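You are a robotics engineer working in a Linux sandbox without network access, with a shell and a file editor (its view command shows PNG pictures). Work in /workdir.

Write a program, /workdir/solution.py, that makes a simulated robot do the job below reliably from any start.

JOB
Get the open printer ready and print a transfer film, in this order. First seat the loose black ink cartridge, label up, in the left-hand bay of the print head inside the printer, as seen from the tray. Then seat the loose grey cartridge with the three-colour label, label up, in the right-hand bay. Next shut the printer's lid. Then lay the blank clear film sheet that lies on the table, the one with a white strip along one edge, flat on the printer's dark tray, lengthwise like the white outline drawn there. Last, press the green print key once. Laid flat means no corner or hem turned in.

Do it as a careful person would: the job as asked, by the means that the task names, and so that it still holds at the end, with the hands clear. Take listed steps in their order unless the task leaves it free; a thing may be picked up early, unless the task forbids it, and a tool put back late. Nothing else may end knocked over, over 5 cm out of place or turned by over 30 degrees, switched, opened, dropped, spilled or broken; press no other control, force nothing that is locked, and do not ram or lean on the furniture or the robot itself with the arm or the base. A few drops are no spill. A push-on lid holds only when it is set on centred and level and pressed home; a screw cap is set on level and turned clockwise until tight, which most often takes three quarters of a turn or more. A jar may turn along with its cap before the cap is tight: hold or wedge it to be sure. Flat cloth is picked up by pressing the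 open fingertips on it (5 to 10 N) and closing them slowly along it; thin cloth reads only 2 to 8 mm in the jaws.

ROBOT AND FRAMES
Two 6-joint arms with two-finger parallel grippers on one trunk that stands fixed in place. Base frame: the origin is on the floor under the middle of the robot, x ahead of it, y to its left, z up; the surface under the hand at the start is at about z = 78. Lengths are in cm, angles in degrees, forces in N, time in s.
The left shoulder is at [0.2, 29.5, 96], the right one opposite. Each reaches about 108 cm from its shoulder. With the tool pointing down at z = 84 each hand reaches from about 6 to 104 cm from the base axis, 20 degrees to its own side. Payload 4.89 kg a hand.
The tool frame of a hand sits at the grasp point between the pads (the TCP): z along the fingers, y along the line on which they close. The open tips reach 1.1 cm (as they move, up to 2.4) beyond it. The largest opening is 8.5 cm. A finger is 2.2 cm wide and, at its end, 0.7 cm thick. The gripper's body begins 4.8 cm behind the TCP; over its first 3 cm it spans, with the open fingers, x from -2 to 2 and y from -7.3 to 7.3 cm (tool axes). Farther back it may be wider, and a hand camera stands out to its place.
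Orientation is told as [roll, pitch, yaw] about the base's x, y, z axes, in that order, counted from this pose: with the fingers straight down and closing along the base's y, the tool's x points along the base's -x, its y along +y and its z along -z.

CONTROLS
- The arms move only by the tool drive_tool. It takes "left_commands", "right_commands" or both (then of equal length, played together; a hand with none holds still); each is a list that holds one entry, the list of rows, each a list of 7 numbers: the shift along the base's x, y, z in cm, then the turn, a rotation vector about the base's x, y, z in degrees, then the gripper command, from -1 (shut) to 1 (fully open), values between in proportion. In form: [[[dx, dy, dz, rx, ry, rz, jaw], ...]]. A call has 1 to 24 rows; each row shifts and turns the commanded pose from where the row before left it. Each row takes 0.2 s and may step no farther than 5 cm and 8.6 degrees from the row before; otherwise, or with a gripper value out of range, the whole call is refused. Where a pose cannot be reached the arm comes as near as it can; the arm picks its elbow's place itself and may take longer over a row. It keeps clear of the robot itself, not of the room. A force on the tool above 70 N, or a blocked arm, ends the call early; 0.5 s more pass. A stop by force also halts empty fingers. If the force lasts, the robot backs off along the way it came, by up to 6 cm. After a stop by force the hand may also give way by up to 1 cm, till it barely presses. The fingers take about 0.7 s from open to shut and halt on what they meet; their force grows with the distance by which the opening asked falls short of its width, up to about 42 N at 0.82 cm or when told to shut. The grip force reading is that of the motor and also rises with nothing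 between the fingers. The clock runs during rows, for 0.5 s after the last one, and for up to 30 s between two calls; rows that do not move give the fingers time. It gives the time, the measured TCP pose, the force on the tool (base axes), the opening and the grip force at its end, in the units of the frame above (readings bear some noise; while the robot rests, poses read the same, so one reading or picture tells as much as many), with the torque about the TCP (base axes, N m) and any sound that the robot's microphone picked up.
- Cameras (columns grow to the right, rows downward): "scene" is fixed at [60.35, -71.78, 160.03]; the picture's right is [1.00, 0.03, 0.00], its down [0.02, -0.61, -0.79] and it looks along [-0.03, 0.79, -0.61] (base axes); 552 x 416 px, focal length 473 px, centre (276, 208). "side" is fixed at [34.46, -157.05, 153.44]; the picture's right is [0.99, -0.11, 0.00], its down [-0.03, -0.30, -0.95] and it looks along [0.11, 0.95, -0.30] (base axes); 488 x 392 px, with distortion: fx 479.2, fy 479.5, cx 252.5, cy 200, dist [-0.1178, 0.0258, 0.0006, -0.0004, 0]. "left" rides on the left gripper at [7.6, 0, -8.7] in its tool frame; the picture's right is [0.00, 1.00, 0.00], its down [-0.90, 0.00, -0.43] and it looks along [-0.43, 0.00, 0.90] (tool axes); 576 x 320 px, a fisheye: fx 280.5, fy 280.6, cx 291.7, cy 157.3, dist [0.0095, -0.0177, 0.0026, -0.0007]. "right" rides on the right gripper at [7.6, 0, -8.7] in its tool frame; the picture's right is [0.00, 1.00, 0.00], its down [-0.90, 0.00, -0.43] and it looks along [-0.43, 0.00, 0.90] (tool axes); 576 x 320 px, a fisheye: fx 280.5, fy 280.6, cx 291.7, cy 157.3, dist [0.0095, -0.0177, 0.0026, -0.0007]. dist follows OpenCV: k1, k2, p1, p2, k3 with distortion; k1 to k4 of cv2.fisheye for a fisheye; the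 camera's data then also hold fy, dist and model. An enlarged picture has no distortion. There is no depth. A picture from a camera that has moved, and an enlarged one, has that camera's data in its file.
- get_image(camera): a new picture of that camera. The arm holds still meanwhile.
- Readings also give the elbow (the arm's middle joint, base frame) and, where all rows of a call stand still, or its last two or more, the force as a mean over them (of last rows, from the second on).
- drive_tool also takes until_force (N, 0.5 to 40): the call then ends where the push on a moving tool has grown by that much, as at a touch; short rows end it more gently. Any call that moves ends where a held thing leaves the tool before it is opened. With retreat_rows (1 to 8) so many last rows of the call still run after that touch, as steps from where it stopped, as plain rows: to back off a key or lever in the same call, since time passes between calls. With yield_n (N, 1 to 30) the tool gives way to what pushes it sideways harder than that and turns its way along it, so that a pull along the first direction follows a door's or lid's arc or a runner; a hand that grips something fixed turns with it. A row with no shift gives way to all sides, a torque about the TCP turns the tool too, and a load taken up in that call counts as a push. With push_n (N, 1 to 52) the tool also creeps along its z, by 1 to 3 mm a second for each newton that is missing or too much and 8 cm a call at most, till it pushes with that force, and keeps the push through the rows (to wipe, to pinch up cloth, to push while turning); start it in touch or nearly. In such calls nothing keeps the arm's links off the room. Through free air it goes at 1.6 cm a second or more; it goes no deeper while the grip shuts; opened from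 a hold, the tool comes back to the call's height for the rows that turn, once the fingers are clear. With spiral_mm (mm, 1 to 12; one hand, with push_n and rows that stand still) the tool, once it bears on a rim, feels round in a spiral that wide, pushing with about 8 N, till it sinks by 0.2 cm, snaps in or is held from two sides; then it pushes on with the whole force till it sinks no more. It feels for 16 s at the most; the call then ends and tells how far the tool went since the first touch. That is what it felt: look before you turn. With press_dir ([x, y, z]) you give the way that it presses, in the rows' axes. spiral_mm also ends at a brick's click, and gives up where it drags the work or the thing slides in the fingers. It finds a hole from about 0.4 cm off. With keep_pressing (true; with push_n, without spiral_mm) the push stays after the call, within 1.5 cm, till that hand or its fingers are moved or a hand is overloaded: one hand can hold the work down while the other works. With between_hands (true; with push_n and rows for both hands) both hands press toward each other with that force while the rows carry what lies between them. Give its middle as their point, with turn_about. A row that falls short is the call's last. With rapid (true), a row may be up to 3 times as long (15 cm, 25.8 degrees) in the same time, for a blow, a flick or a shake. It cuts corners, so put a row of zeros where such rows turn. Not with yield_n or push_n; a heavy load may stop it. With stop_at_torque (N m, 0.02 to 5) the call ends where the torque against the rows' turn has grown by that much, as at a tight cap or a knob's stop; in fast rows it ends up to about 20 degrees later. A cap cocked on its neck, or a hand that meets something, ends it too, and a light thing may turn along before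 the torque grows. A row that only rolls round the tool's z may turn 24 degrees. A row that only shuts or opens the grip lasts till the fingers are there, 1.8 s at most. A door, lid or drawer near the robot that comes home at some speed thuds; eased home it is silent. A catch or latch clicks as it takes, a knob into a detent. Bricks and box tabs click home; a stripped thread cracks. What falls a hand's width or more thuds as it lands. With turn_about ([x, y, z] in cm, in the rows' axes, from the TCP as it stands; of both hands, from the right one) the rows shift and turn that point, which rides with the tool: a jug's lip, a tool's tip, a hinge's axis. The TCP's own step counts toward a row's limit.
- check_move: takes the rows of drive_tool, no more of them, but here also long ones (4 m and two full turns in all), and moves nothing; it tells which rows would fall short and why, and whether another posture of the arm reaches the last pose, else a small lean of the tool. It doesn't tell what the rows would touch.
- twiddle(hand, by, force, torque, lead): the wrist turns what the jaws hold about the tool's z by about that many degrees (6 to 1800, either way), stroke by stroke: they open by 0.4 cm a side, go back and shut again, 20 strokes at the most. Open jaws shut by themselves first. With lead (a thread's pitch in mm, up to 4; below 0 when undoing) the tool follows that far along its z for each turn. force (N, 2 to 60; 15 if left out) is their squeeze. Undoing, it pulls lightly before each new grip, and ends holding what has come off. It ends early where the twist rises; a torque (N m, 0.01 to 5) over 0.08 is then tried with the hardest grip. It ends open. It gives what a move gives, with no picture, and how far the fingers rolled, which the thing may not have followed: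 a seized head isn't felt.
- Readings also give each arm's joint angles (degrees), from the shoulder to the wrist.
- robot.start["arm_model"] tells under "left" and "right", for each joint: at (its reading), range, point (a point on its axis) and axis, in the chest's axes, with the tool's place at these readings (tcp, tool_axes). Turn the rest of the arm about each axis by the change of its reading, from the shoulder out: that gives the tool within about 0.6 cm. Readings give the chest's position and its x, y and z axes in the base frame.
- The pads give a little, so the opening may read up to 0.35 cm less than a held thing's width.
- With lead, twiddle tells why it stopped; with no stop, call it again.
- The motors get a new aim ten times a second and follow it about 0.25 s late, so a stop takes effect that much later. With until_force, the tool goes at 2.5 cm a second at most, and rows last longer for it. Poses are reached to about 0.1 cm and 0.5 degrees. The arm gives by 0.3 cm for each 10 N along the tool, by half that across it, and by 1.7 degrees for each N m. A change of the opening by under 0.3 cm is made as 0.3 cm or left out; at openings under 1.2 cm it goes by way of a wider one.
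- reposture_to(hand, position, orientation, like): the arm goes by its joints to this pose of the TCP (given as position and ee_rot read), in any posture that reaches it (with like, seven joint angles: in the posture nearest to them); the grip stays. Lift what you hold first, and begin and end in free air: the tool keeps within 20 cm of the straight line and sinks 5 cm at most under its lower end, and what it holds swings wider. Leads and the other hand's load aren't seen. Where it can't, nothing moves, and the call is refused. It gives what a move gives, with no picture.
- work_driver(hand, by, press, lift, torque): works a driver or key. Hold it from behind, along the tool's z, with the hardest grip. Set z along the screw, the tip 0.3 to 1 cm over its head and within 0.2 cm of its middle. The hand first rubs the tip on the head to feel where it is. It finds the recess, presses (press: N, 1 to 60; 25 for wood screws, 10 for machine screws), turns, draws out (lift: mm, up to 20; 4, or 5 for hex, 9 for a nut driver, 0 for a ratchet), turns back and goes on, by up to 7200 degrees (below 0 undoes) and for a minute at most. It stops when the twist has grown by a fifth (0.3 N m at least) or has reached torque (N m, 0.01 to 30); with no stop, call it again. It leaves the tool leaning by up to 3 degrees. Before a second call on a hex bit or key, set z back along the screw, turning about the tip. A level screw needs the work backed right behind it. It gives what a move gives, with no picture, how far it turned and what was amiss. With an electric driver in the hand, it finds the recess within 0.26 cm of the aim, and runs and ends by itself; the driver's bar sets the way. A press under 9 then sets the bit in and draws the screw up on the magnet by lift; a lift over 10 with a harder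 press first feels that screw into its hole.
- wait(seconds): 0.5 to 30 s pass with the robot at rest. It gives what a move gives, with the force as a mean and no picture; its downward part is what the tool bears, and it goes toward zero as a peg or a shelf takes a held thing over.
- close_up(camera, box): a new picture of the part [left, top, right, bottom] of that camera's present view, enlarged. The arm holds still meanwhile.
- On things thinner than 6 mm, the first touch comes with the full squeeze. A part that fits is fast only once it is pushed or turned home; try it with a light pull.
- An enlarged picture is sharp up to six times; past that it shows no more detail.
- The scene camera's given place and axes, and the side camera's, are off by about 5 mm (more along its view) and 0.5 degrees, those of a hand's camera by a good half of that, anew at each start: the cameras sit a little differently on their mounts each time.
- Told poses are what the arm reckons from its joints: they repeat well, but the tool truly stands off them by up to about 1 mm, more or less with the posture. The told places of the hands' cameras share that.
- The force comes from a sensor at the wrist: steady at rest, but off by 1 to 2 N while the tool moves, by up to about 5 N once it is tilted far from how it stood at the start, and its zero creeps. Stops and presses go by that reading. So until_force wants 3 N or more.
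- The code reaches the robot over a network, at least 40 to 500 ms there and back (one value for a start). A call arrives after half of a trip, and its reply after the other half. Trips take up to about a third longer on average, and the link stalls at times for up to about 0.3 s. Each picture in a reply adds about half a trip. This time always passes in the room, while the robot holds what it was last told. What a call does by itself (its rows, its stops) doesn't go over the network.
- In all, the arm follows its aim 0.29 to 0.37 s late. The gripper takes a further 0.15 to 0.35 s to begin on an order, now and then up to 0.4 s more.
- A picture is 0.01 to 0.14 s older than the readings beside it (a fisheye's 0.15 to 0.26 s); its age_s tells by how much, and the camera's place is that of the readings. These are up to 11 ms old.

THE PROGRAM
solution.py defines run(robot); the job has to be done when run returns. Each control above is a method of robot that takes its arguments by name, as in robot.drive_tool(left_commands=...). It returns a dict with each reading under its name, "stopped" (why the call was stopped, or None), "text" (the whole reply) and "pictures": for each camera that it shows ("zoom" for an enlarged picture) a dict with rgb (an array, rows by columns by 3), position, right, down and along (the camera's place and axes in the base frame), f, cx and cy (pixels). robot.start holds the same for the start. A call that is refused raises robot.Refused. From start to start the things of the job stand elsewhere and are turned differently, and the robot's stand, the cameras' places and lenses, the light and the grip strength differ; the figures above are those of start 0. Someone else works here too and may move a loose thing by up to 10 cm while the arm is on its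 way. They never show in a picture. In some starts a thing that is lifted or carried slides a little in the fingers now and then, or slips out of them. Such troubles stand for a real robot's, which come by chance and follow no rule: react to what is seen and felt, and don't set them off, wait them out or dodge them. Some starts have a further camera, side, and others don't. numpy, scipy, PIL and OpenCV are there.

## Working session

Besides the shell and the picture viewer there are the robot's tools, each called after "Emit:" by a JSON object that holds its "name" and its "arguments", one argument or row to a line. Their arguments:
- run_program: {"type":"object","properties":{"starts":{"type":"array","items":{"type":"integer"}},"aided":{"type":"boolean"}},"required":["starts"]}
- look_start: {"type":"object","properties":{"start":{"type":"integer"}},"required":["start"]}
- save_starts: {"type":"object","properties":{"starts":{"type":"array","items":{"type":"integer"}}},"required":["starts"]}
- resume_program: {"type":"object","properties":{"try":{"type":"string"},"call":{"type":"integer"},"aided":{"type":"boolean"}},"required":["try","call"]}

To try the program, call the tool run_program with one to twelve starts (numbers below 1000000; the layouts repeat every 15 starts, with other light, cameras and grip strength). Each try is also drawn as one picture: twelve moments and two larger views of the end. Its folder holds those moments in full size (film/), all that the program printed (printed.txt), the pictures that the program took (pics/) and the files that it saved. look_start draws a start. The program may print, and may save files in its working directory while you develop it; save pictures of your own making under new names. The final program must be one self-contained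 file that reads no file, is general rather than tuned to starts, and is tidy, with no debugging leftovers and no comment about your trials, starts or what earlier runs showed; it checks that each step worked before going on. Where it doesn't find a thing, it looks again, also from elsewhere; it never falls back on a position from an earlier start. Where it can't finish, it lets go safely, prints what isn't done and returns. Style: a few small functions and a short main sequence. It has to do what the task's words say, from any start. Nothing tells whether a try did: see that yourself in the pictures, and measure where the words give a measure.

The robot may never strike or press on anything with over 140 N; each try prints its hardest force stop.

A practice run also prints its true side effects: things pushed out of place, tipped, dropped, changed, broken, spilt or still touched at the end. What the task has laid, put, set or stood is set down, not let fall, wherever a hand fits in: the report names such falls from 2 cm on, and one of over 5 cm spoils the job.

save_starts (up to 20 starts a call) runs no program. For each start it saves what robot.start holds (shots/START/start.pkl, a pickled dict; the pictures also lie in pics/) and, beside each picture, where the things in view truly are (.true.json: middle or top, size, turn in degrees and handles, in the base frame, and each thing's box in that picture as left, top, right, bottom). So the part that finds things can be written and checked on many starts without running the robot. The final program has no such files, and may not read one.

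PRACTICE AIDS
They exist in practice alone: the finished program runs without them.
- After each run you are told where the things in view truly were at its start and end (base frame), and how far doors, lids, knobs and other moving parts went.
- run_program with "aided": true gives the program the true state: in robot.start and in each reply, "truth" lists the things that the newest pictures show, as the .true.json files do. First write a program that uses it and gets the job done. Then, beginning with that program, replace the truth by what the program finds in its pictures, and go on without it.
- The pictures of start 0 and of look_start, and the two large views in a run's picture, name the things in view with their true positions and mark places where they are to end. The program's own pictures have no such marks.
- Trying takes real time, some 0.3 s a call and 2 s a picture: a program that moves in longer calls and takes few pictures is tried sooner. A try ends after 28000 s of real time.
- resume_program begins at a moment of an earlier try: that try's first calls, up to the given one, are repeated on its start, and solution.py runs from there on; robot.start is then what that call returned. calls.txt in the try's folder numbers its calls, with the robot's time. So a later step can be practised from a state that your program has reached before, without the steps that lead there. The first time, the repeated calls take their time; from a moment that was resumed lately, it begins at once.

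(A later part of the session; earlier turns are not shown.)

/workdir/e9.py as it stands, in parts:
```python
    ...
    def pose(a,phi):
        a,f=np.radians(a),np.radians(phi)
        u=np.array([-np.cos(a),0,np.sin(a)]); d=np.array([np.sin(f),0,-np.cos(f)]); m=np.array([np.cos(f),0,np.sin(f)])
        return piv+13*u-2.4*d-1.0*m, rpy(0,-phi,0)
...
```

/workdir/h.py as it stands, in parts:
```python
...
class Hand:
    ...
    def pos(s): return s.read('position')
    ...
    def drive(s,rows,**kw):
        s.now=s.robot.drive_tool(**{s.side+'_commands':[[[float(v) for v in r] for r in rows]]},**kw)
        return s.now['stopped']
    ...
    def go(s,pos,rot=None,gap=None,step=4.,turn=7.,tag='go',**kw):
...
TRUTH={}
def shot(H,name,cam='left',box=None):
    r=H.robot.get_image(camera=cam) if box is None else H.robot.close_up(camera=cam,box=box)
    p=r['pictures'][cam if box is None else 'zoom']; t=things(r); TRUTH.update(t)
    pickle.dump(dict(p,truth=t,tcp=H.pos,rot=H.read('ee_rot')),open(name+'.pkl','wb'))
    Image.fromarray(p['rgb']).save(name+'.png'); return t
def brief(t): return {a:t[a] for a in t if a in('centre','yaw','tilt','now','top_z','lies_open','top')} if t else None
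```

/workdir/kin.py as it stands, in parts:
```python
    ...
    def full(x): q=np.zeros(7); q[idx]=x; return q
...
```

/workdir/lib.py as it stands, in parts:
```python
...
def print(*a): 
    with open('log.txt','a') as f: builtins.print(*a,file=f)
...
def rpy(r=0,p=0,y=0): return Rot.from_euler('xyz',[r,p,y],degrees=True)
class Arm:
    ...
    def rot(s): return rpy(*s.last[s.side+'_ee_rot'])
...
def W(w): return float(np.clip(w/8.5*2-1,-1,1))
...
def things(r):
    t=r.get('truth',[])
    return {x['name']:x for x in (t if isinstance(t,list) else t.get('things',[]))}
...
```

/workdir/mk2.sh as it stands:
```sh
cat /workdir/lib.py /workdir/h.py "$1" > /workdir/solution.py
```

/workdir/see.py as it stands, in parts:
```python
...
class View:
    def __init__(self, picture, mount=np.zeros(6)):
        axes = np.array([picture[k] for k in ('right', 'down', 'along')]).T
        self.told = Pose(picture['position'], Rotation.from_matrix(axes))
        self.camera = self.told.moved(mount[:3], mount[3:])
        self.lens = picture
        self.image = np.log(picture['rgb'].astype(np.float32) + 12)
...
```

View /workdir/v/m.png

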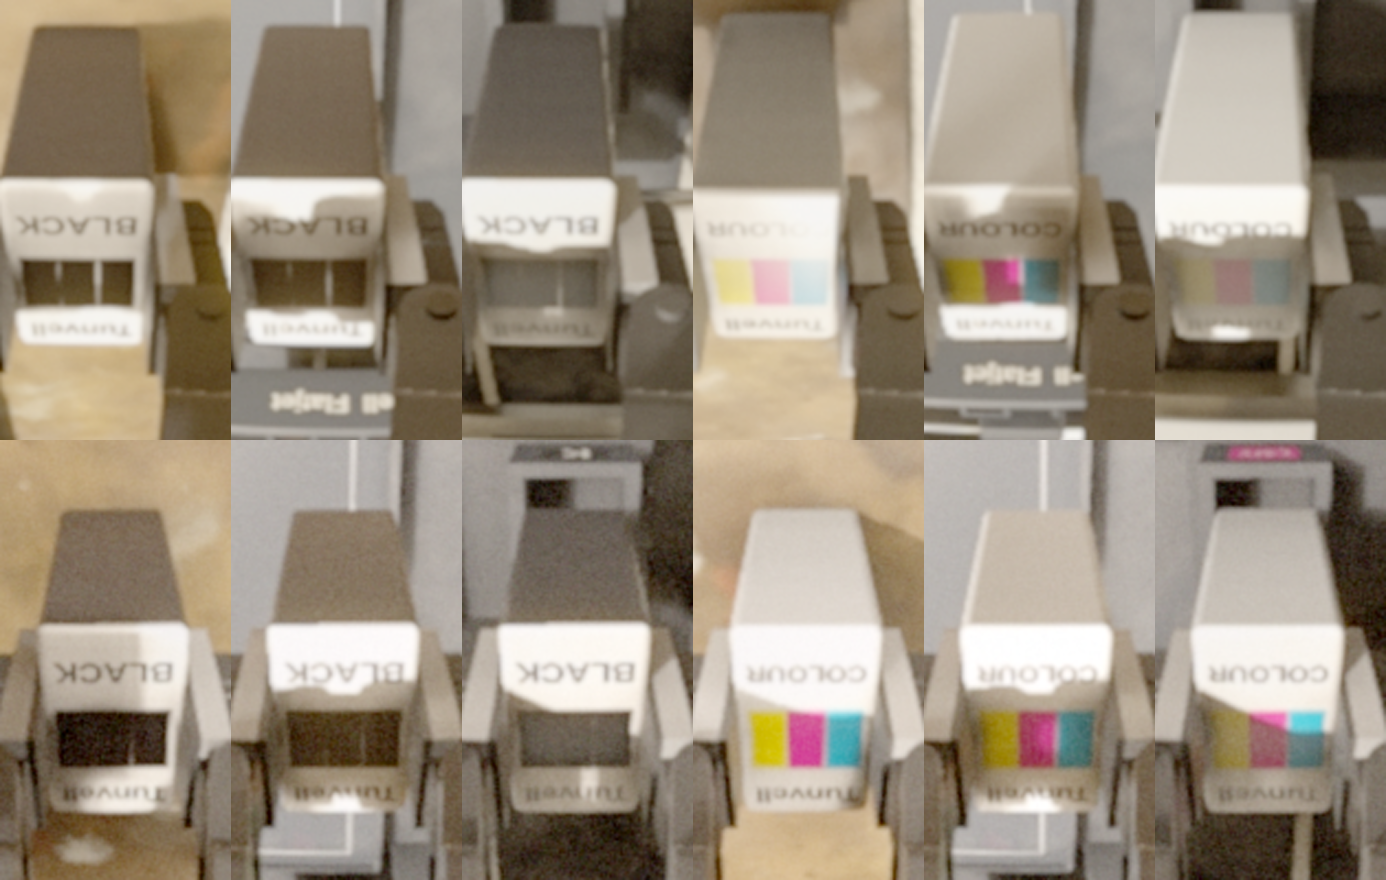

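```bash
cd /workdir && cat > a3.py <<'EOF'
def run(robot):
    H=Hand(robot,'left'); R=Hand(robot,'right'); TRUTH.update(things(robot.start))
    R.go([25,-45,122],rpy()); H.show=lambda tag:None
    H.go([52,5,125],rpy(0,-8,0)); robot.wait(seconds=.5); shot(H,'survey')
    T=np.array(TRUTH['printer tray']['top'])
    for i,(d,R_) in enumerate((([-4,0,35],rpy()),([-6,-6,13],rpy(0,0,90)),([-8,8,13],rpy()),([-12,-6,18],rpy(0,-35,0)),([4,6,16],rpy(0,0,-90)),([10,-4,16],rpy(0,-10,0)))):
        H.go(T+d,R_); shot(H,'fast%d'%i); robot.wait(seconds=.5); shot(H,'cal%d'%i)
    H.go([35,0,115],rpy(),8.5); shot(H,'film_survey')
    F=np.array(TRUTH['blank film']['centre'])
    H.go(F+[0,0,26],rpy()); shot(H,'film_near'); shot(H,'film_nearz',box=[130,0,450,200])
    H.go(F+[0,0,10],rpy(),8.4); shot(H,'film_close'); print('TRUE',F,brief(TRUTH['blank film']))
    H.go(F+[0,0,2.2]); H.go(F,until_force=4,step=.3); shot(H,'film_touch')
    H.drive([[0,0,0,0,0,0,W(8.4)]]*2,push_n=5)
    H.drive([[0,0,0,0,0,0,W(w)] for w in np.linspace(8.4,3.5,10)],push_n=5); H.gap=3.5; shot(H,'film_loop');print('loop',TRUTH['blank film']['own_corners'])
    path=[(F+[0,0,20],0),(T+[0,0,17],-90),(T+[-10,0,17],-90),(T+[0,0,17],-90),(F+[5,0,20],-90),(T+[0,0,17],-90),(F+[5,0,20],-90),(T+[0,0,17],-90)]
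    for i,(p,y) in enumerate(path):
        st=H.go(p,rpy(0,0,y),step=1.5,turn=4); shot(H,'film_c%d'%i); f=TRUTH['blank film']
        print(H.now['t'],H.pos,H.now['left_width'],H.now['left_gripper_force'],(np.array(f['centre'])-H.pos).round(1),round(f['top_z']-H.pos[2],1),st)
        if st: return
    for h in (14,11,8,5,2.7): H.go(T+[0,0,h],step=1)
    H.drive([[0,0,0,0,0,0,W(w)] for w in np.linspace(3.5,8.4,10)]+[[0,0,0,0,0,0,W(8.4)]]*2); H.gap=8.4
    H.go(T+[0,0,8],step=.6); H.go(T+[0,0,26],gap=8.5); robot.wait(seconds=.5); shot(H,'film_laid'); print('TRUE',T,TRUTH['blank film']['own_corners'],brief(TRUTH['blank film']))
EOF
./mk2.sh a3.py
```

```text
(no output)
```

Emit:
{"name": "run_program", "arguments": {
  "starts": [20,21,24,25,26],
  "aided": true
}}

```text
start 20: the program ran to its end; ended at 96 s after 67 calls; force stops 0; side effects: none; picture: runs/014_start20/film.png
truly, at the start (base frame, cm): black ink cartridge middle [45.5, 27.0, 80.9], turned 20.0 degrees; black cartridge bay top [89.8, 18.0, 84.0], turned -90.0 degrees; colour ink cartridge middle [31.8, 19.5, 80.9], turned -94.0 degrees; colour cartridge bay top [89.8, 11.0, 84.0], turned -90.0 degrees; printer lid middle [101.0, 4.0, 101.8], turned to 105.0 degrees (shut 0.0, open 105.0); blank film middle [35.0, 4.0, 78.0], its own corners [[45.5, -10.9, 78.0], [24.5, -10.8, 78.0], [24.5, 18.9, 78.0], [45.5, 18.8, 78.0]], 100% lying open; printer tray top [68.5, 4.0, 81.5], turned -90.0 degrees; print key middle [62.0, -13.3, 83.1], slid to -0.0 (shut 0.0, open 0.2); power key middle [55.0, -13.3, 83.1], slid to -0.0 (shut 0.0, open 0.2)
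truly, at the end (base frame, cm): black ink cartridge middle [45.5, 27.0, 80.9], turned 20.0 degrees; black cartridge bay top [89.8, 18.0, 84.0], turned -90.0 degrees; colour ink cartridge middle [31.8, 19.3, 80.9], turned -96.0 degrees; colour cartridge bay top [89.8, 11.0, 84.0], turned -90.0 degrees; printer lid middle [101.0, 4.0, 101.8], turned to 105.0 degrees (shut 0.0, open 105.0); blank film middle [69.7, 4.0, 81.5], its own corners [[54.9, -6.6, 81.5], [54.7, 14.4, 81.5], [84.4, 14.6, 81.5], [84.6, -6.4, 81.5]], 100% lying open; printer tray top [68.5, 4.0, 81.5], turned -90.0 degrees; print key middle [62.0, -13.3, 83.1], slid to -0.0 (shut 0.0, open 0.2); printer tray middle [68.5, 4.0, 81.1], slid to 0.0 (shut 0.0, open 34.8); clean key middle [69.0, -13.3, 83.1], slid to -0.0 (shut 0.0, open 0.2); plant spray bottle trigger middle [76.4, 32.0, 96.0], turned to -0.0 degrees (shut 0.0, open 20.0); power key middle [55.0, -13.3, 83.1], slid to -0.0 (shut 0.0, open 0.2); print head middle [91.8, 14.5, 84.7], slid to 0.0 (shut 0.0, open 21.0); plant spray bottle middle [79.5, 32.0, 89.2], turned 0.0 degrees; dryer switch middle [65.5, -30.5, 83.6], turned to -11.0 degrees (shut -11.0, open 11.0); round brush middle [79.3, 40.8, 88.9], turned -17.0 degrees
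truly, parts that move: printer lid turns from 0 (shut) to 105 (open) degrees: 105 at the start, 105 to 105 on the way, 105 at the end; print key slides from 0 (shut) to 2 (open) mm: -0 at the start, -0 to -0 on the way, -0 at the end; power key slides from 0 (shut) to 2 (open) mm: -0 at the start, -0 to -0 on the way, -0 at the end; printer tray slides from 0 (shut) to 348 (open) mm: 0 at the start, 0 to 0 on the way, 0 at the end; plant spray bottle trigger turns from 0 (shut) to 20 (open) degrees: -0 at the start, -0 to -0 on the way, -0 at the end; clean key slides from 0 (shut) to 2 (open) mm: -0 at the start, -0 to -0 on the way, -0 at the end; print head slides from 0 (shut) to 210 (open) mm: 0 at the start, 0 to 0 on the way, 0 at the end; dryer switch turns from -11 (shut) to 11 (open) degrees: -11 at the start, -11 to -11 on the way, -11 at the end

start 21: the program ran to its end; ended at 109 s after 67 calls; force stops 0; side effects: none; picture: runs/014_start21/film.png
truly, at the start (base frame, cm): black ink cartridge middle [33.1, 25.5, 80.9], turned 137.0 degrees; black cartridge bay top [84.8, 18.0, 84.0], turned -90.0 degrees; colour ink cartridge middle [25.5, 25.1, 80.9], turned 134.0 degrees; colour cartridge bay top [84.8, 11.0, 84.0], turned -90.0 degrees; printer lid middle [96.0, 4.0, 101.8], turned to 105.0 degrees (shut 0.0, open 105.0); blank film middle [30.0, 4.0, 78.0], its own corners [[40.5, -10.9, 78.0], [19.5, -10.9, 78.0], [19.5, 18.8, 78.0], [40.5, 18.8, 78.0]], 100% lying open; printer tray top [63.5, 4.0, 81.5], turned -90.0 degrees; print key middle [57.0, -13.3, 83.1], slid to -0.0 (shut 0.0, open 0.2); power key middle [50.0, -13.3, 83.1], slid to -0.0 (shut 0.0, open 0.2)
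truly, at the end (base frame, cm): black ink cartridge middle [33.1, 25.5, 80.9], turned 137.0 degrees; black cartridge bay top [84.8, 18.0, 84.0], turned -90.0 degrees; colour ink cartridge middle [25.5, 25.1, 80.9], turned 134.0 degrees; colour cartridge bay top [84.8, 11.0, 84.0], turned -90.0 degrees; printer lid middle [96.0, 4.0, 101.8], turned to 105.0 degrees (shut 0.0, open 105.0); blank film middle [62.6, 3.8, 81.5], its own corners [[48.1, -7.2, 81.5], [47.4, 13.8, 81.9], [77.0, 14.8, 81.5], [77.8, -6.2, 81.5]], 100% lying open; printer tray top [63.5, 4.0, 81.5], turned -90.0 degrees; print key middle [57.0, -13.3, 83.1], slid to -0.0 (shut 0.0, open 0.2); printer tray middle [63.5, 4.0, 81.1], slid to 0.02 (shut 0.0, open 34.8); clean key middle [64.0, -13.3, 83.1], slid to -0.0 (shut 0.0, open 0.2); plant spray bottle trigger middle [71.4, 32.0, 96.0], turned to -0.0 degrees (shut 0.0, open 20.0); power key middle [50.0, -13.3, 83.1], slid to -0.0 (shut 0.0, open 0.2); print head middle [86.8, 14.5, 84.7], slid to 0.0 (shut 0.0, open 21.0); plant spray bottle middle [74.5, 32.0, 89.2], turned 0.0 degrees; dryer switch middle [60.5, -30.5, 83.6], turned to -11.0 degrees (shut -11.0, open 11.0); round brush middle [74.3, 40.8, 88.9], turned -17.0 degrees
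truly, parts that move: printer lid turns from 0 (shut) to 105 (open) degrees: 105 at the start, 105 to 105 on the way, 105 at the end; print key slides from 0 (shut) to 2 (open) mm: -0 at the start, -0 to -0 on the way, -0 at the end; power key slides from 0 (shut) to 2 (open) mm: -0 at the start, -0 to -0 on the way, -0 at the end; plant spray bottle trigger turns from 0 (shut) to 20 (open) degrees: -0 at the start, -0 to -0 on the way, -0 at the end; printer tray slides from 0 (shut) to 348 (open) mm: 0 at the start, 0 to 0.2 on the way, 0.2 at the end; clean key slides from 0 (shut) to 2 (open) mm: -0 at the start, -0 to -0 on the way, -0 at the end; print head slides from 0 (shut) to 210 (open) mm: 0 at the start, 0 to 0 on the way, 0 at the end; dryer switch turns from -11 (shut) to 11 (open) degrees: -11 at the start, -11 to -11 on the way, -11 at the end

start 24: the program ran to its end; ended at 94 s after 67 calls; force stops 0; side effects: none; picture: runs/014_start24/film.png
truly, at the start (base frame, cm): black ink cartridge middle [38.9, 30.7, 80.9], turned 93.0 degrees; black cartridge bay top [84.8, 13.0, 84.0], turned -90.0 degrees; colour ink cartridge middle [36.9, 22.9, 80.9], turned -158.0 degrees; colour cartridge bay top [84.8, 6.0, 84.0], turned -90.0 degrees; printer lid middle [96.0, -1.0, 101.8], turned to 105.0 degrees (shut 0.0, open 105.0); blank film middle [30.0, -1.0, 78.0], its own corners [[40.5, -15.9, 78.0], [19.5, -15.9, 78.0], [19.5, 13.8, 78.0], [40.5, 13.8, 78.0]], 100% lying open; printer tray top [63.5, -1.0, 81.5], turned -90.0 degrees; print key middle [57.0, -18.3, 83.1], slid to -0.0 (shut 0.0, open 0.2); plant spray bottle trigger middle [71.4, 27.0, 96.0], turned to -0.0 degrees (shut 0.0, open 20.0); power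 key middle [50.0, -18.3, 83.1], slid to -0.0 (shut 0.0, open 0.2)
truly, at the end (base frame, cm): black ink cartridge middle [38.9, 30.7, 80.9], turned 93.0 degrees; black cartridge bay top [84.8, 13.0, 84.0], turned -90.0 degrees; colour ink cartridge middle [36.9, 22.9, 80.9], turned -158.0 degrees; colour cartridge bay top [84.8, 6.0, 84.0], turned -90.0 degrees; printer lid middle [96.0, -1.0, 101.8], turned to 105.0 degrees (shut 0.0, open 105.0); blank film middle [62.3, -1.0, 81.5], its own corners [[47.5, -11.5, 81.5], [47.5, 9.5, 81.5], [77.2, 9.5, 81.5], [77.2, -11.5, 81.5]], 100% lying open; printer tray top [63.5, -1.0, 81.5], turned -90.0 degrees; print key middle [57.0, -18.3, 83.1], slid to -0.0 (shut 0.0, open 0.2); printer tray middle [63.5, -1.0, 81.1], slid to 0.02 (shut 0.0, open 34.8); clean key middle [64.0, -18.3, 83.1], slid to -0.0 (shut 0.0, open 0.2); plant spray bottle trigger middle [71.4, 27.0, 96.0], turned to -0.0 degrees (shut 0.0, open 20.0); power key middle [50.0, -18.3, 83.1], slid to -0.0 (shut 0.0, open 0.2); print head middle [86.8, 9.5, 84.7], slid to 0.0 (shut 0.0, open 21.0); plant spray bottle middle [74.5, 27.0, 89.2], turned 0.0 degrees; dryer switch middle [60.5, -35.5, 83.6], turned to -11.0 degrees (shut -11.0, open 11.0); round brush middle [74.3, 35.8, 88.9], turned -17.0 degrees
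truly, parts that move: printer lid turns from 0 (shut) to 105 (open) degrees: 105 at the start, 105 to 105 on the way, 105 at the end; print key slides from 0 (shut) to 2 (open) mm: -0 at the start, -0 to -0 on the way, -0 at the end; plant spray bottle trigger turns from 0 (shut) to 20 (open) degrees: -0 at the start, -0 to -0 on the way, -0 at the end; power key slides from 0 (shut) to 2 (open) mm: -0 at the start, -0 to -0 on the way, -0 at the end; printer tray slides from 0 (shut) to 348 (open) mm: 0 at the start, 0 to 0.2 on the way, 0.2 at the end; clean key slides from 0 (shut) to 2 (open) mm: -0 at the start, -0 to -0 on the way, -0 at the end; print head slides from 0 (shut) to 210 (open) mm: 0 at the start, 0 to 0 on the way, 0 at the end; dryer switch turns from -11 (shut) to 11 (open) degrees: -11 at the start, -11 to -11 on the way, -11 at the end

start 25: the program ran to its end; ended at 120 s after 67 calls; force stops 0; side effects: none; picture: runs/014_start25/film.png
truly, at the start (base frame, cm): black ink cartridge middle [45.7, 34.9, 80.9], turned 90.0 degrees; black cartridge bay top [89.8, 18.0, 84.0], turned -90.0 degrees; colour ink cartridge middle [42.7, 47.6, 80.9], turned -16.0 degrees; colour cartridge bay top [89.8, 11.0, 84.0], turned -90.0 degrees; printer lid middle [101.0, 4.0, 101.8], turned to 105.0 degrees (shut 0.0, open 105.0); blank film middle [35.0, 4.0, 78.0], its own corners [[45.5, -10.9, 78.0], [24.5, -10.9, 78.0], [24.5, 18.8, 78.0], [45.5, 18.8, 78.0]], 100% lying open; printer tray top [68.5, 4.0, 81.5], turned -90.0 degrees; print key middle [62.0, -13.3, 83.1], slid to -0.0 (shut 0.0, open 0.2)
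truly, at the end (base frame, cm): black ink cartridge middle [45.7, 34.9, 80.9], turned 90.0 degrees; black cartridge bay top [89.8, 18.0, 84.0], turned -90.0 degrees; colour ink cartridge middle [42.7, 47.6, 80.9], turned -16.0 degrees; colour cartridge bay top [89.8, 11.0, 84.0], turned -90.0 degrees; printer lid middle [101.0, 4.0, 101.8], turned to 105.0 degrees (shut 0.0, open 105.0); blank film middle [69.0, 3.9, 81.5], its own corners [[54.1, -6.5, 81.5], [54.3, 14.5, 81.5], [84.0, 14.2, 81.5], [83.8, -6.8, 81.5]], 100% lying open; printer tray top [68.5, 4.0, 81.5], turned -90.0 degrees; print key middle [62.0, -13.3, 83.1], slid to -0.0 (shut 0.0, open 0.2); printer tray middle [68.5, 4.0, 81.1], slid to 0.0 (shut 0.0, open 34.8); clean key middle [69.0, -13.3, 83.1], slid to -0.0 (shut 0.0, open 0.2); plant spray bottle trigger middle [76.4, 32.0, 96.0], turned to -0.0 degrees (shut 0.0, open 20.0); power key middle [55.0, -13.3, 83.1], slid to -0.0 (shut 0.0, open 0.2); print head middle [91.8, 14.5, 84.7], slid to 0.0 (shut 0.0, open 21.0); plant spray bottle middle [79.5, 32.0, 89.2], turned 0.0 degrees; dryer switch middle [65.5, -30.5, 83.6], turned to -11.0 degrees (shut -11.0, open 11.0); round brush middle [79.3, 40.8, 88.9], turned -17.0 degrees
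truly, parts that move: printer lid turns from 0 (shut) to 105 (open) degrees: 105 at the start, 105 to 105 on the way, 105 at the end; print key slides from 0 (shut) to 2 (open) mm: -0 at the start, -0 to -0 on the way, -0 at the end; printer tray slides from 0 (shut) to 348 (open) mm: 0 at the start, 0 to 0 on the way, 0 at the end; plant spray bottle trigger turns from 0 (shut) to 20 (open) degrees: -0 at the start, -0 to -0 on the way, -0 at the end; clean key slides from 0 (shut) to 2 (open) mm: -0 at the start, -0 to -0 on the way, -0 at the end; power key slides from 0 (shut) to 2 (open) mm: -0 at the start, -0 to -0 on the way, -0 at the end; print head slides from 0 (shut) to 210 (open) mm: 0 at the start, 0 to 0 on the way, 0 at the end; dryer switch turns from -11 (shut) to 11 (open) degrees: -11 at the start, -11 to -11 on the way, -11 at the end

start 26: the program ran to its end; ended at 99 s after 67 calls; force stops 0; side effects: none; picture: runs/014_start26/film.png
truly, at the start (base frame, cm): black ink cartridge middle [41.1, 34.8, 80.9], turned 141.0 degrees; black cartridge bay top [84.8, 18.0, 84.0], turned -90.0 degrees; colour ink cartridge middle [33.8, 19.3, 80.9], turned -128.0 degrees; colour cartridge bay top [84.8, 11.0, 84.0], turned -90.0 degrees; printer lid middle [96.0, 4.0, 101.8], turned to 105.0 degrees (shut 0.0, open 105.0); blank film middle [30.0, 3.9, 78.0], its own corners [[40.5, -10.9, 78.0], [19.5, -10.9, 78.0], [19.5, 18.8, 78.0], [40.5, 18.8, 78.0]], 100% lying open; printer tray top [63.5, 4.0, 81.5], turned -90.0 degrees; print key middle [57.0, -13.3, 83.1], slid to -0.0 (shut 0.0, open 0.2); plant spray bottle trigger middle [71.4, 32.0, 96.0], turned to -0.0 degrees (shut 0.0, open 20.0); power key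 middle [50.0, -13.3, 83.1], slid to -0.0 (shut 0.0, open 0.2)
truly, at the end (base frame, cm): black ink cartridge middle [41.1, 34.8, 80.9], turned 141.0 degrees; black cartridge bay top [84.8, 18.0, 84.0], turned -90.0 degrees; colour ink cartridge middle [33.4, 15.2, 80.9], turned -139.0 degrees; colour cartridge bay top [84.8, 11.0, 84.0], turned -90.0 degrees; printer lid middle [96.0, 4.0, 101.8], turned to 105.0 degrees (shut 0.0, open 105.0); blank film middle [62.7, 4.0, 81.5], its own corners [[47.8, -6.5, 81.5], [47.9, 14.5, 81.5], [77.6, 14.5, 81.5], [77.5, -6.5, 81.5]], 100% lying open; printer tray top [63.5, 4.0, 81.5], turned -90.0 degrees; print key middle [57.0, -13.3, 83.1], slid to -0.0 (shut 0.0, open 0.2); printer tray middle [63.5, 4.0, 81.1], slid to 0.0 (shut 0.0, open 34.8); clean key middle [64.0, -13.3, 83.1], slid to -0.0 (shut 0.0, open 0.2); plant spray bottle trigger middle [71.4, 32.0, 96.0], turned to -0.0 degrees (shut 0.0, open 20.0); power key middle [50.0, -13.3, 83.1], slid to -0.0 (shut 0.0, open 0.2); print head middle [86.8, 14.5, 84.7], slid to 0.0 (shut 0.0, open 21.0); plant spray bottle middle [74.5, 32.0, 89.2], turned 0.0 degrees; dryer switch middle [60.5, -30.5, 83.6], turned to -11.0 degrees (shut -11.0, open 11.0); round brush middle [74.3, 40.8, 88.9], turned -17.0 degrees
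truly, parts that move: printer lid turns from 0 (shut) to 105 (open) degrees: 105 at the start, 105 to 105 on the way, 105 at the end; print key slides from 0 (shut) to 2 (open) mm: -0 at the start, -0 to -0 on the way, -0 at the end; plant spray bottle trigger turns from 0 (shut) to 20 (open) degrees: -0 at the start, -0 to -0 on the way, -0 at the end; power key slides from 0 (shut) to 2 (open) mm: -0 at the start, -0 to -0 on the way, -0 at the end; printer tray slides from 0 (shut) to 348 (open) mm: 0 at the start, 0 to 0 on the way, 0 at the end; clean key slides from 0 (shut) to 2 (open) mm: -0 at the start, -0 to -0 on the way, -0 at the end; print head slides from 0 (shut) to 210 (open) mm: 0 at the start, 0 to 0 on the way, 0 at the end; dryer switch turns from -11 (shut) to 11 (open) degrees: -11 at the start, -11 to -11 on the way, -11 at the end
```

```bash
cd /workdir; for d in runs/014_*; do echo == $d; cat $d/log.txt | cut -c1-260; done
```

```text
== runs/014_start20
go t 2.6 [24.98, -44.93, 121.96] [0.2, 0.0, -0.2] F [0.1, 0.4, -0.3] T [-0.07, 0.02, 0.01] w 8.53 0.0 stop  []
TRUE [35.  4. 78.] {'centre': [35.0, 4.0, 78.0], 'top_z': 78.1, 'lies_open': 1.0}
loop [[45.5, -8.5, 78.1], [24.7, -8.6, 78.0], [24.7, 16.4, 78.1], [45.6, 16.2, 78.0]]
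51.7 [34.96  4.09 97.77] 3.41 0.3 [ 0.   0.  -5.7] 1.0 None
57.1 [68.6   4.14 98.53] 3.41 0.4 [-0.1 -0.  -5.7] 1.1 None
59.4 [58.47  4.01 98.49] 3.41 0.4 [ 0.  -0.  -5.7] 1.0 None
61.6 [68.45  4.01 98.54] 3.41 0.7 [ 0.  -0.  -5.7] 1.1 None
66.3 [40.05  3.98 97.95] 3.41 0.1 [-0.   0.  -5.7] 1.0 None
71.0 [68.43  3.97 98.55] 3.41 0.1 [ 0.1 -0.1 -5.8] 1.0 None
75.6 [39.98  3.97 97.94] 3.41 0.0 [ 0.   0.  -5.7] 1.1 None
80.4 [68.58  3.95 98.53] 3.41 0.0 [ 0.  -0.1 -5.6] 1.1 None
TRUE [68.5  4.  81.5] [[54.9, -6.6, 81.5], [54.7, 14.4, 81.5], [84.4, 14.6, 81.5], [84.6, -6.4, 81.5]] {'centre': [69.7, 4.0, 81.5], 'top_z': 81.6, 'lies_open': 1.0}
== runs/014_start21
go t 2.9 [24.95, -44.99, 121.95] [0.1, 0.0, 0.0] F [-0.1, 0.2, -0.2] T [-0.02, -0.04, -0.01] w 8.53 0.0 stop  []
TRUE [30.  4. 78.] {'centre': [30.0, 4.0, 78.0], 'top_z': 78.1, 'lies_open': 1.0}
loop [[39.9, -8.9, 78.1], [19.1, -7.9, 78.0], [19.3, 16.1, 78.0], [40.3, 16.7, 78.0]]
59.3 [30.    3.99 97.73] 3.26 0.1 [-0.2  0.1 -5.8] 1.3 None
65.2 [63.57  3.98 98.39] 3.26 0.7 [ 0.1  0.3 -5.8] 1.6 None
67.9 [53.47  4.   98.56] 3.26 0.1 [ 0.1  0.3 -5.8] 1.5 None
70.6 [63.48  4.01 98.55] 3.26 0.0 [ 0.1  0.3 -5.8] 1.5 None
75.8 [34.97  3.98 97.9 ] 3.26 0.3 [ 0.1  0.3 -5.8] 1.6 None
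81.1 [63.59  3.95 98.53] 3.26 0.5 [ 0.2  0.3 -5.7] 1.7 None
86.3 [35.01  3.96 97.96] 3.26 0.0 [ 0.1  0.3 -5.8] 1.6 None
91.4 [63.44  3.98 98.51] 3.26 0.2 [ 0.2  0.3 -5.8] 1.6 None
TRUE [63.5  4.  81.5] [[48.1, -7.2, 81.5], [47.4, 13.8, 81.9], [77.0, 14.8, 81.5], [77.8, -6.2, 81.5]] {'centre': [62.6, 3.8, 81.5], 'top_z': 81.9, 'lies_open': 1.0}
== runs/014_start24
go t 2.6 [24.94, -44.95, 121.97] [0.1, 0.0, 0.0] F [0.3, -0.4, 0.6] T [0.06, 0.06, 0.0] w 8.52 0.0 stop  []
TRUE [30. -1. 78.] {'centre': [30.0, -1.0, 78.0], 'top_z': 78.1, 'lies_open': 1.0}
loop [[40.4, -13.5, 78.0], [19.6, -13.4, 78.0], [19.6, 11.4, 78.1], [40.6, 11.2, 78.0]]
49.0 [29.95 -1.01 97.78] 3.44 0.1 [-0.1  0.  -5.8] 0.9 None
54.5 [63.54 -1.03 98.44] 3.44 0.8 [ 0.1  0.  -5.8] 0.9 None
56.7 [53.56 -1.   98.54] 3.44 0.3 [ 0.   0.1 -5.7] 1.0 None
59.0 [63.49 -1.07 98.44] 3.44 0.1 [ 0.   0.1 -5.8] 0.9 None
63.6 [35.   -0.98 98.09] 3.44 0.1 [ 0.1  0.1 -5.8] 0.9 None
68.6 [63.41 -1.04 98.47] 3.44 0.9 [-0.   0.  -5.8] 0.9 None
73.3 [34.9  -1.   98.08] 3.44 0.1 [ 0.   0.  -5.8] 0.9 None
78.1 [63.51 -1.01 98.48] 3.44 0.1 [ 0.1  0.  -5.8] 0.9 None
TRUE [63.5 -1.  81.5] [[47.5, -11.5, 81.5], [47.5, 9.5, 81.5], [77.2, 9.5, 81.5], [77.2, -11.5, 81.5]] {'centre': [62.3, -1.0, 81.5], 'top_z': 81.6, 'lies_open': 1.0}
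== runs/014_start25
go t 2.9 [24.94, -44.88, 121.97] [0.2, -0.1, 0.0] F [0.3, -0.3, 0.3] T [0.04, 0.04, -0.01] w 8.51 0.0 stop  []
TRUE [35.  4. 78.] {'centre': [35.0, 4.0, 78.0], 'top_z': 78.1, 'lies_open': 1.0}
loop [[45.4, -8.7, 78.1], [24.7, -8.7, 78.1], [24.7, 16.5, 78.1], [45.7, 16.2, 78.0]]
65.3 [34.93  4.15 97.71] 3.32 0.4 [ 0.1  0.  -5.9] 0.8 None
71.5 [68.52  3.91 98.41] 3.32 0.1 [ 0.1 -0.1 -5.9] 0.8 None
74.5 [58.55  3.95 98.44] 3.32 0.1 [ 0.1 -0.2 -5.9] 0.9 None
77.5 [68.46  4.01 98.54] 3.32 0.2 [ 0.  -0.1 -5.9] 0.9 None
82.9 [39.96  4.01 98.03] 3.32 0.3 [ 0.  -0.1 -5.9] 0.9 None
88.5 [68.54  4.02 98.36] 3.32 0.2 [ 0.1 -0.1 -6. ] 0.8 None
94.1 [39.98  4.06 98.01] 3.32 0.2 [ 0.  -0.2 -5.9] 0.9 None
99.7 [68.55  4.04 98.36] 3.32 0.3 [ 0.  -0.1 -5.9] 0.9 None
TRUE [68.5  4.  81.5] [[54.1, -6.5, 81.5], [54.3, 14.5, 81.5], [84.0, 14.2, 81.5], [83.8, -6.8, 81.5]] {'centre': [69.0, 3.9, 81.5], 'top_z': 81.6, 'lies_open': 1.0}
== runs/014_start26
go t 2.8 [25.04, -44.92, 121.99] [0.2, -0.1, 0.0] F [0.5, 0.0, -0.8] T [0.0, 0.08, 0.01] w 8.51 0.1 stop  []
TRUE [30.   3.9 78. ] {'centre': [30.0, 3.9, 78.0], 'top_z': 78.1, 'lies_open': 1.0}
loop [[40.4, -8.6, 78.1], [19.6, -8.6, 78.1], [19.5, 16.2, 78.0], [40.4, 16.3, 78.0]]
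52.1 [30.    3.89 97.8 ] 3.28 0.4 [-0.2  0.  -5.9] 1.0 None
57.7 [63.61  3.85 98.47] 3.28 0.4 [-0.   0.  -5.9] 0.8 None
60.1 [53.49  4.07 98.45] 3.28 0.2 [ 0.  -0.1 -5.9] 0.8 None
62.6 [63.52  3.96 98.57] 3.28 0.5 [-0.   0.  -5.9] 0.8 None
67.6 [34.9   3.97 97.91] 3.28 0.1 [-0.1  0.  -5.8] 0.9 None
72.5 [63.52  3.97 98.53] 3.28 0.4 [-0.  -0.1 -5.8] 0.9 None
77.5 [34.89  3.94 97.95] 3.28 0.5 [-0.1  0.1 -5.9] 0.8 None
82.5 [63.52  3.93 98.54] 3.28 0.2 [ 0.1 -0.  -5.8] 0.9 None
TRUE [63.5  4.  81.5] [[47.8, -6.5, 81.5], [47.9, 14.5, 81.5], [77.6, 14.5, 81.5], [77.5, -6.5, 81.5]] {'centre': [62.7, 4.0, 81.5], 'top_z': 81.6, 'lies_open': 1.0}
```

```bash
cd /workdir && cat > p1.py <<'EOF'
"""Seat both ink cartridges, shut the lid, lay the film on the tray and press the print key.

Lengths are in cm and angles in degrees. The left hand does the work and finds things with its
own camera. Measures of the printer count from the middle of its tray: x into the printer, y to
the left, z up.
"""
import cv2
import numpy as np
from scipy.ndimage import gaussian_filter1d
from scipy.optimize import least_squares
from scipy.spatial.transform import Rotation

TABLE = 78.0
SHOULDER = np.array([0.2, 29.5, 96.0])
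TRAY_HEIGHT = 3.5
CARTRIDGE = np.array([4.6, 2.6, 5.8])


class Unfinished(Exception):
    """A step of the job that could not be done."""


# ---------------------------------------------------------------- geometry

def turn(roll=0.0, pitch=0.0, yaw=0.0):
    return Rotation.from_euler("xyz", [roll, pitch, yaw], degrees=True)


def wrap(angle, period=360):
    return (angle + period / 2) % period - period / 2


class Pose:
    """A place and an orientation; calling it maps points out of its own frame."""

    def __init__(self, at, rot=turn()):
        self.at, self.rot = np.array(at, float), rot

    def __call__(self, points):
        return self.at + np.asarray(points, float) @ self.rot.as_matrix().T

    def __mul__(self, other):
        return Pose(self(other.at), self.rot * other.rot)

    def inverse(self):
        return Pose(-self.rot.inv().apply(self.at), self.rot.inv())

    def moved(self, x=0.0, y=0.0, z=0.0, roll=0.0, pitch=0.0, yaw=0.0):
        """This pose, shifted and turned in its own axes."""
        return self * Pose([x, y, z], turn(roll, pitch, yaw))

    def raised(self, dz):
        return Pose(self.at + [0, 0, dz], self.rot)

    @property
    def angles(self):
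        return self.rot.as_euler("xyz", degrees=True)


# ---------------------------------------------------------------- seeing

class View:
    """A picture of the hand's fisheye camera; mount corrects how the camera sits on the hand."""

    def __init__(self, picture, mount):
        axes = np.array([picture[name] for name in ("right", "down", "along")]).T
        self.told = Pose(picture["position"], Rotation.from_matrix(axes))
        self.lens, self.mount = picture, mount
        self.image = picture["rgb"].astype(np.float32)

    def pixels(self, points, mount=None):
        camera = self.told.moved(*(self.mount if mount is None else mount))
        x, y, z = np.moveaxis(camera.inverse()(points), -1, 0)
        radius = np.hypot(x, y) + 1e-9
        angle = np.arctan2(radius, z)
        scale = angle * np.polyval([*self.lens["dist"][::-1], 1], angle ** 2) / radius
        return np.stack([self.lens["cx"] + self.lens["f"] * scale * x,
                         self.lens["cy"] + self.lens["fy"] * scale * y], -1)

    def colours(self, pixels):
        return cv2.remap(self.image, pixels.astype(np.float32), None, cv2.INTER_LINEAR,
                         borderMode=cv2.BORDER_REPLICATE)


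def grid(half, step):
    xs, ys = (step * np.arange(-round(h / step), round(h / step) + 1) for h in half)
    return np.stack(np.meshgrid(xs, ys, [0.0], indexing="ij"), -1)[:, :, 0]


def detail(image):
    """The edges of an image with their contrast evened out, so that shade and glare count little."""
    image = np.log(image + 12)
    band = cv2.GaussianBlur(image, (0, 0), 1.0) - cv2.GaussianBlur(image, (0, 0), 2.5)
    energy = cv2.GaussianBlur((band ** 2).mean(-1), (0, 0), 4.0)
    return band / np.sqrt(energy + 0.001)[..., None]


class Pattern:
    """A flat design painted from patches (x, y, half x, half y, colour) on a ground."""

    def __init__(self, step, half, ground, *patches):
        self.step, self.half = step, np.array(half)
        points = grid(half, step)[..., :2]
        image = np.full((*points.shape[:2], 3), ground, np.float32)
        for x, y, half_x, half_y, colour in patches:
            inside = (np.array([half_x, half_y]) - np.abs(points - [x, y])) / step + 0.5
            image += np.clip(inside, 0, 1).prod(-1)[..., None] * (np.array(colour) - image)
        self.detail = detail(image)


def search(views, pattern, planes, reach):
    """Slide the pattern over each plane, up to reach from its origin; give the best score and pose."""
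    points = grid(pattern.half + reach, pattern.step)
    rows, columns = pattern.detail.shape[:2]
    found = []
    for plane in planes:
        scores = sum(cv2.matchTemplate(detail(view.colours(view.pixels(plane(points)))), pattern.detail,
                                       cv2.TM_CCOEFF_NORMED) for view in views) / len(views)
        _, score, _, (column, row) = cv2.minMaxLoc(scores)
        found.append((score, plane.moved(*points[row + rows // 2, column + columns // 2])))
    return max(found, key=lambda match: match[0])


def level_planes(centre, heights, yaws):
    return [Pose([*centre[:2], z], turn(yaw=yaw)) for z in heights for yaw in yaws]


LIGHT_INSIDE, DARK_INSIDE, EITHER, THIN_LINE = range(4)


def wire(corners, kind, spacing):
    """Short pieces (middle, run, kind) of the edges that join the corners."""
    pieces = []
    for start, end in zip(np.array(corners[:-1], float), np.array(corners[1:], float)):
        count = max(1, round(np.linalg.norm(end - start) / spacing))
        run = (end - start) / (count + 0.5)
        pieces += [[*(start + run * (i + 0.75)), *run, kind] for i in range(count)]
    return pieces


def frame(x, half_x, half_y, kind, spacing):
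    signs = ((1, 1), (-1, 1), (-1, -1), (1, -1), (1, 1))
    return wire([(x + i * half_x, j * half_y, 0) for i, j in signs], kind, spacing)


def find_edges(view, pieces, pose, mount, reach):
    """Look across each piece, up to reach pixels; give where it shows, its normal and if it is seen."""
    middle, run, kind = pieces[:, :3], pieces[:, 3:6], pieces[:, 6:]
    along = view.pixels(pose(middle[:, None] + np.linspace(-0.5, 0.5, 7)[:, None] * run[:, None]), mount)
    centre, tangent = along[:, 3], along[:, -1] - along[:, 0]
    normal = tangent[:, ::-1] * [1, -1] / np.linalg.norm(tangent, axis=1, keepdims=True)
    offsets = np.arange(-reach - 4, reach + 4, 0.1)
    profile = np.mean([view.colours(line[:, None] + offsets[:, None] * normal[:, None]).mean(-1)
                       for line in along.swapaxes(0, 1)], 0)
    slope = gaussian_filter1d(profile, 8, order=1) * 10
    smooth = gaussian_filter1d(profile, 8)
    ridge = (smooth - (np.roll(smooth, 25, 1) + np.roll(smooth, -25, 1)) / 2 - np.abs(np.roll(smooth, 25, 1) - np.roll(smooth, -25, 1)) / 4) / 2
    strength = np.choose(kind.astype(int), [slope, -slope, np.abs(slope), ridge])
    strength = strength * np.clip(1 - 0.6 * (offsets / reach) ** 2, 0, 1) * (np.abs(offsets) <= reach)
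    shift = offsets[strength.argmax(1)]
    seen = (strength.max(1) > 1.2) & (np.abs(shift) < reach - 0.15)
    seen &= np.all((centre > 3) & (centre < np.array(view.image.shape[1::-1]) - 3), axis=1)
    return centre + shift[:, None] * normal, normal, seen


def fit(views, pieces, pose, free, reaches=(4, 2), mount_too=False):
    """Move a wire model onto the edges in the views. free names what may change of x, y, z, roll,
    pitch and yaw. Gives the pose, the camera's mount and the share of pieces that found their edge."""
    pieces, free = np.array(pieces), free.split()

    def unpack(x):
        mount = views[0].mount + x[len(free):] if mount_too else views[0].mount
        return pose.moved(**dict(zip(free, x))), mount

    def misses(x, edges):
        placed, mount = unpack(x)
        return np.concatenate([((view.pixels(placed(pieces[:, :3]), mount) - target) * normal).sum(1)[seen]
                               for view, (target, normal, seen) in zip(views, edges)] + [0.1 * x])

    x = np.zeros(len(free) + 6 * mount_too)
    for reach in reaches:
        edges = [find_edges(view, pieces, *unpack(x), reach) for view in views]
        result = least_squares(misses, x, args=(edges,), loss="soft_l1", f_scale=0.3)
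        x = result.x
    return *unpack(x), np.sum(np.abs(result.fun[:-len(x)]) < 1) / len(pieces) / len(views)


# ---------------------------------------------------------------- what the things look like

def label(*inks):
    stripes = [(0.245, y, 0.74, 0.35, ink) for y, ink in zip((0.7, 0, -0.7), inks)]
    return Pattern(0.1, (2.6, 1.6), 80, (0, 0, 2.28, 1.28, 220), (1.71, 0, 0.2, 1.02, 150),
                   (-1.3, 0, 0.2, 1.03, 160), *stripes)


PRINTER = Pattern(0.3, (18, 23), 100, (2, 3, 18, 16.2, 70), (0, -12.8, 16, 0.7, 30), (0.2, -17.6, 16.7, 3.8, 220),
                  (0, 0, 14.95, 10.6, 170), (0, 0, 14.75, 10.4, 70), (-13, 0, 1, 1.9, 130),
                  (-13.2, -17.6, 1, 1, (200, 90, 80)), (-6.1, -17.6, 1, 1, (90, 170, 100)),
                  (1.1, -17.6, 1, 1, (90, 120, 190)))
LABELS = {"black": label(40, 40, 40), "colour": label((70, 200, 220), (225, 70, 150), (230, 215, 70))}
BAY = Pattern(0.08, (3.3, 2.3), 45, (0, 0, 2.85, 1.85, 80), (0, 0, 2.45, 1.45, 40))
STRIP = Pattern(0.2, (11.6, 1.6), 90, (0, 0, 10.5, 0.55, 220))

OUTLINE_WIRE = frame(0, 14.8, 10.45, THIN_LINE, 1.5)
BAY_WIRE = frame(0, 2.85, 1.85, LIGHT_INSIDE, 0.7) + frame(0, 2.45, 1.45, DARK_INSIDE, 0.7)
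LABEL_WIRE = frame(0, 2.3, 1.3, LIGHT_INSIDE, 0.6) + frame(0.245, 0.74, 1.05, DARK_INSIDE, 0.5)
HELD_WIRE = LABEL_WIRE + wire([(-2.3, 1.3, -5.8), (-2.3, -1.3, -5.8)], EITHER, 0.3)
STRIP_WIRE = frame(0, 10.5, 0.55, LIGHT_INSIDE, 1.0)
EOF
cat > t4.py <<'EOF'
from p1 import *
import pickle,glob,time,os,sys
np.set_printoptions(precision=2,suppress=True,linewidth=200)
L=lambda d,n:pickle.load(open(f'{d}/{n}.pkl','rb'))
Z=np.zeros(6)
def cal(d,pre='cal',idx=None):
    p=L(d,'survey'); T=np.array(p['truth']['printer tray']['top'])
    idx=idx or range(len(glob.glob(f'{d}/cal*.pkl')))
    P,M,sh=fit([View(L(d,pre+str(i)),Z) for i in idx],OUTLINE_WIRE,Pose(T+[.4,-.5,0],turn(yaw=1)),'x y z yaw',(14,6,2.5),True)
    return T,P,M,sh
if __name__=='__main__':
  for d in sorted(glob.glob('runs/014_*')):
    for pre in ('fast','cal'):
        t0=time.time();T,P,M,sh=cal(d,pre); print(d,pre,P.at-T,P.angles[2:],M,round(sh,2),round(time.time()-t0,1))
    F=np.array(L(d,'film_near')['truth']['blank film']['centre'])
    for n in ('film_survey','film_near','film_close','film_laid'):
        p=L(d,n); v=View(p,M); c=np.array(p['truth']['blank film']['own_corners']); mid=(c[2]+c[3])/2; t0=time.time()
        s,S=search([v],STRIP,level_planes(mid+[3,-2,0],[mid[2]],range(0,180,3)),20)
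        S,_,sh=fit([v],STRIP_WIRE,S,'x y yaw'); print('    ',n,round(s,2),S.at-mid-(P.at-T)*[1,1,0],round(wrap(S.angles[2]-np.degrees(np.arctan2(*(c[3]-c[2])[1::-1])),180),1),round(sh,2),round(time.time()-t0,1))
EOF
python3 t4.py
```

```text
runs/014_start20 fast [-0.08  0.16  0.19] [-0.15] [-0.07 -0.13 -0.48 -0.08  0.18  0.08] 0.82 0.2
runs/014_start20 cal [-0.08  0.14  0.1 ] [0.01] [-0.06 -0.22 -0.37 -0.11  0.17 -0.12] 0.82 0.2
     film_survey 0.76 [-0.21 -0.47  0.  ] 0.2 0.91 0.8
     film_near 0.8 [40.02  8.88  0.  ] -71.9 0.16 0.8
     film_close 0.84 [ 19.98 -16.82   0.  ] -89.7 0.98 0.8
     film_laid 0.8 [-0.44  0.07  0.  ] -0.1 1.0 0.7
runs/014_start21 fast [ 0.07 -0.16  0.13] [-0.18] [-0.37  0.1  -0.35 -0.08 -0.03  0.09] 0.81 0.2
runs/014_start21 cal [ 0.06 -0.16  0.1 ] [-0.11] [-0.35  0.06 -0.3  -0.12 -0.03  0.07] 0.81 0.2
     film_survey 0.81 [ 0.22 -0.39  0.  ] -0.1 0.93 0.7
     film_near 0.84 [ 18.3  -18.49   0.  ] -89.5 0.98 0.7
     film_close 0.87 [ 19.67 -16.83   0.  ] 89.8 0.98 0.8
     film_laid 0.82 [-0.5   0.04  0.  ] -0.3 1.0 0.7
runs/014_start24 fast [-0.    0.1   0.36] [-0.23] [-0.06  0.07  0.06 -0.04  0.07  0.36] 0.81 0.2
runs/014_start24 cal [0.04 0.09 0.13] [0.03] [-0.07 -0.11  0.29 -0.13  0.12  0.15] 0.81 0.2
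     film_survey 0.81 [-8.81 -0.36  0.  ] -0.1 0.45 0.8
     film_near 0.84 [ 0.   -0.52  0.  ] 0.0 1.0 0.7
     film_close 0.84 [ 19.81 -17.17   0.  ] -89.6 0.86 0.8
     film_laid 0.88 [-0.45  0.03  0.  ] 0.2 1.0 0.7
runs/014_start25 fast [ 0.11 -0.15  0.  ] [-0.1] [-0.07  0.19  0.12 -0.14  0.24  0.07] 0.81 0.2
runs/014_start25 cal [ 0.1  -0.14 -0.05] [-0.09] [-0.02  0.12  0.16 -0.19  0.18  0.05] 0.81 0.2
     film_survey 0.78 [-0.08 -0.46  0.  ] -0.2 1.0 0.7
     film_near 0.82 [ 0.02 -0.44  0.  ] -0.1 1.0 0.7
     film_close 0.86 [ 19.49 -18.03   0.  ] 89.9 0.98 0.7
     film_laid 0.91 [-0.53  0.08  0.  ] -0.1 1.0 0.7
runs/014_start26 fast [ 0.08 -0.05  0.73] [-0.2] [ 0.1   0.48 -0.55  0.21  0.1  -0.01] 0.8 0.2
runs/014_start26 cal [ 0.07 -0.07  0.03] [-0.02] [ 0.18 -0.01  0.14 -0.05 -0.02 -0.17] 0.81 0.2
     film_survey 0.83 [-7.52 -0.43  0.  ] -0.2 0.57 0.7
     film_near 0.82 [ 18.21 -17.8    0.  ] -88.9 0.68 0.8
     film_close 0.85 [ 19.53 -17.57   0.  ] -90.0 0.98 0.8
     film_laid 0.86 [-0.5   0.04  0.  ] 0.2 1.0 0.8
```

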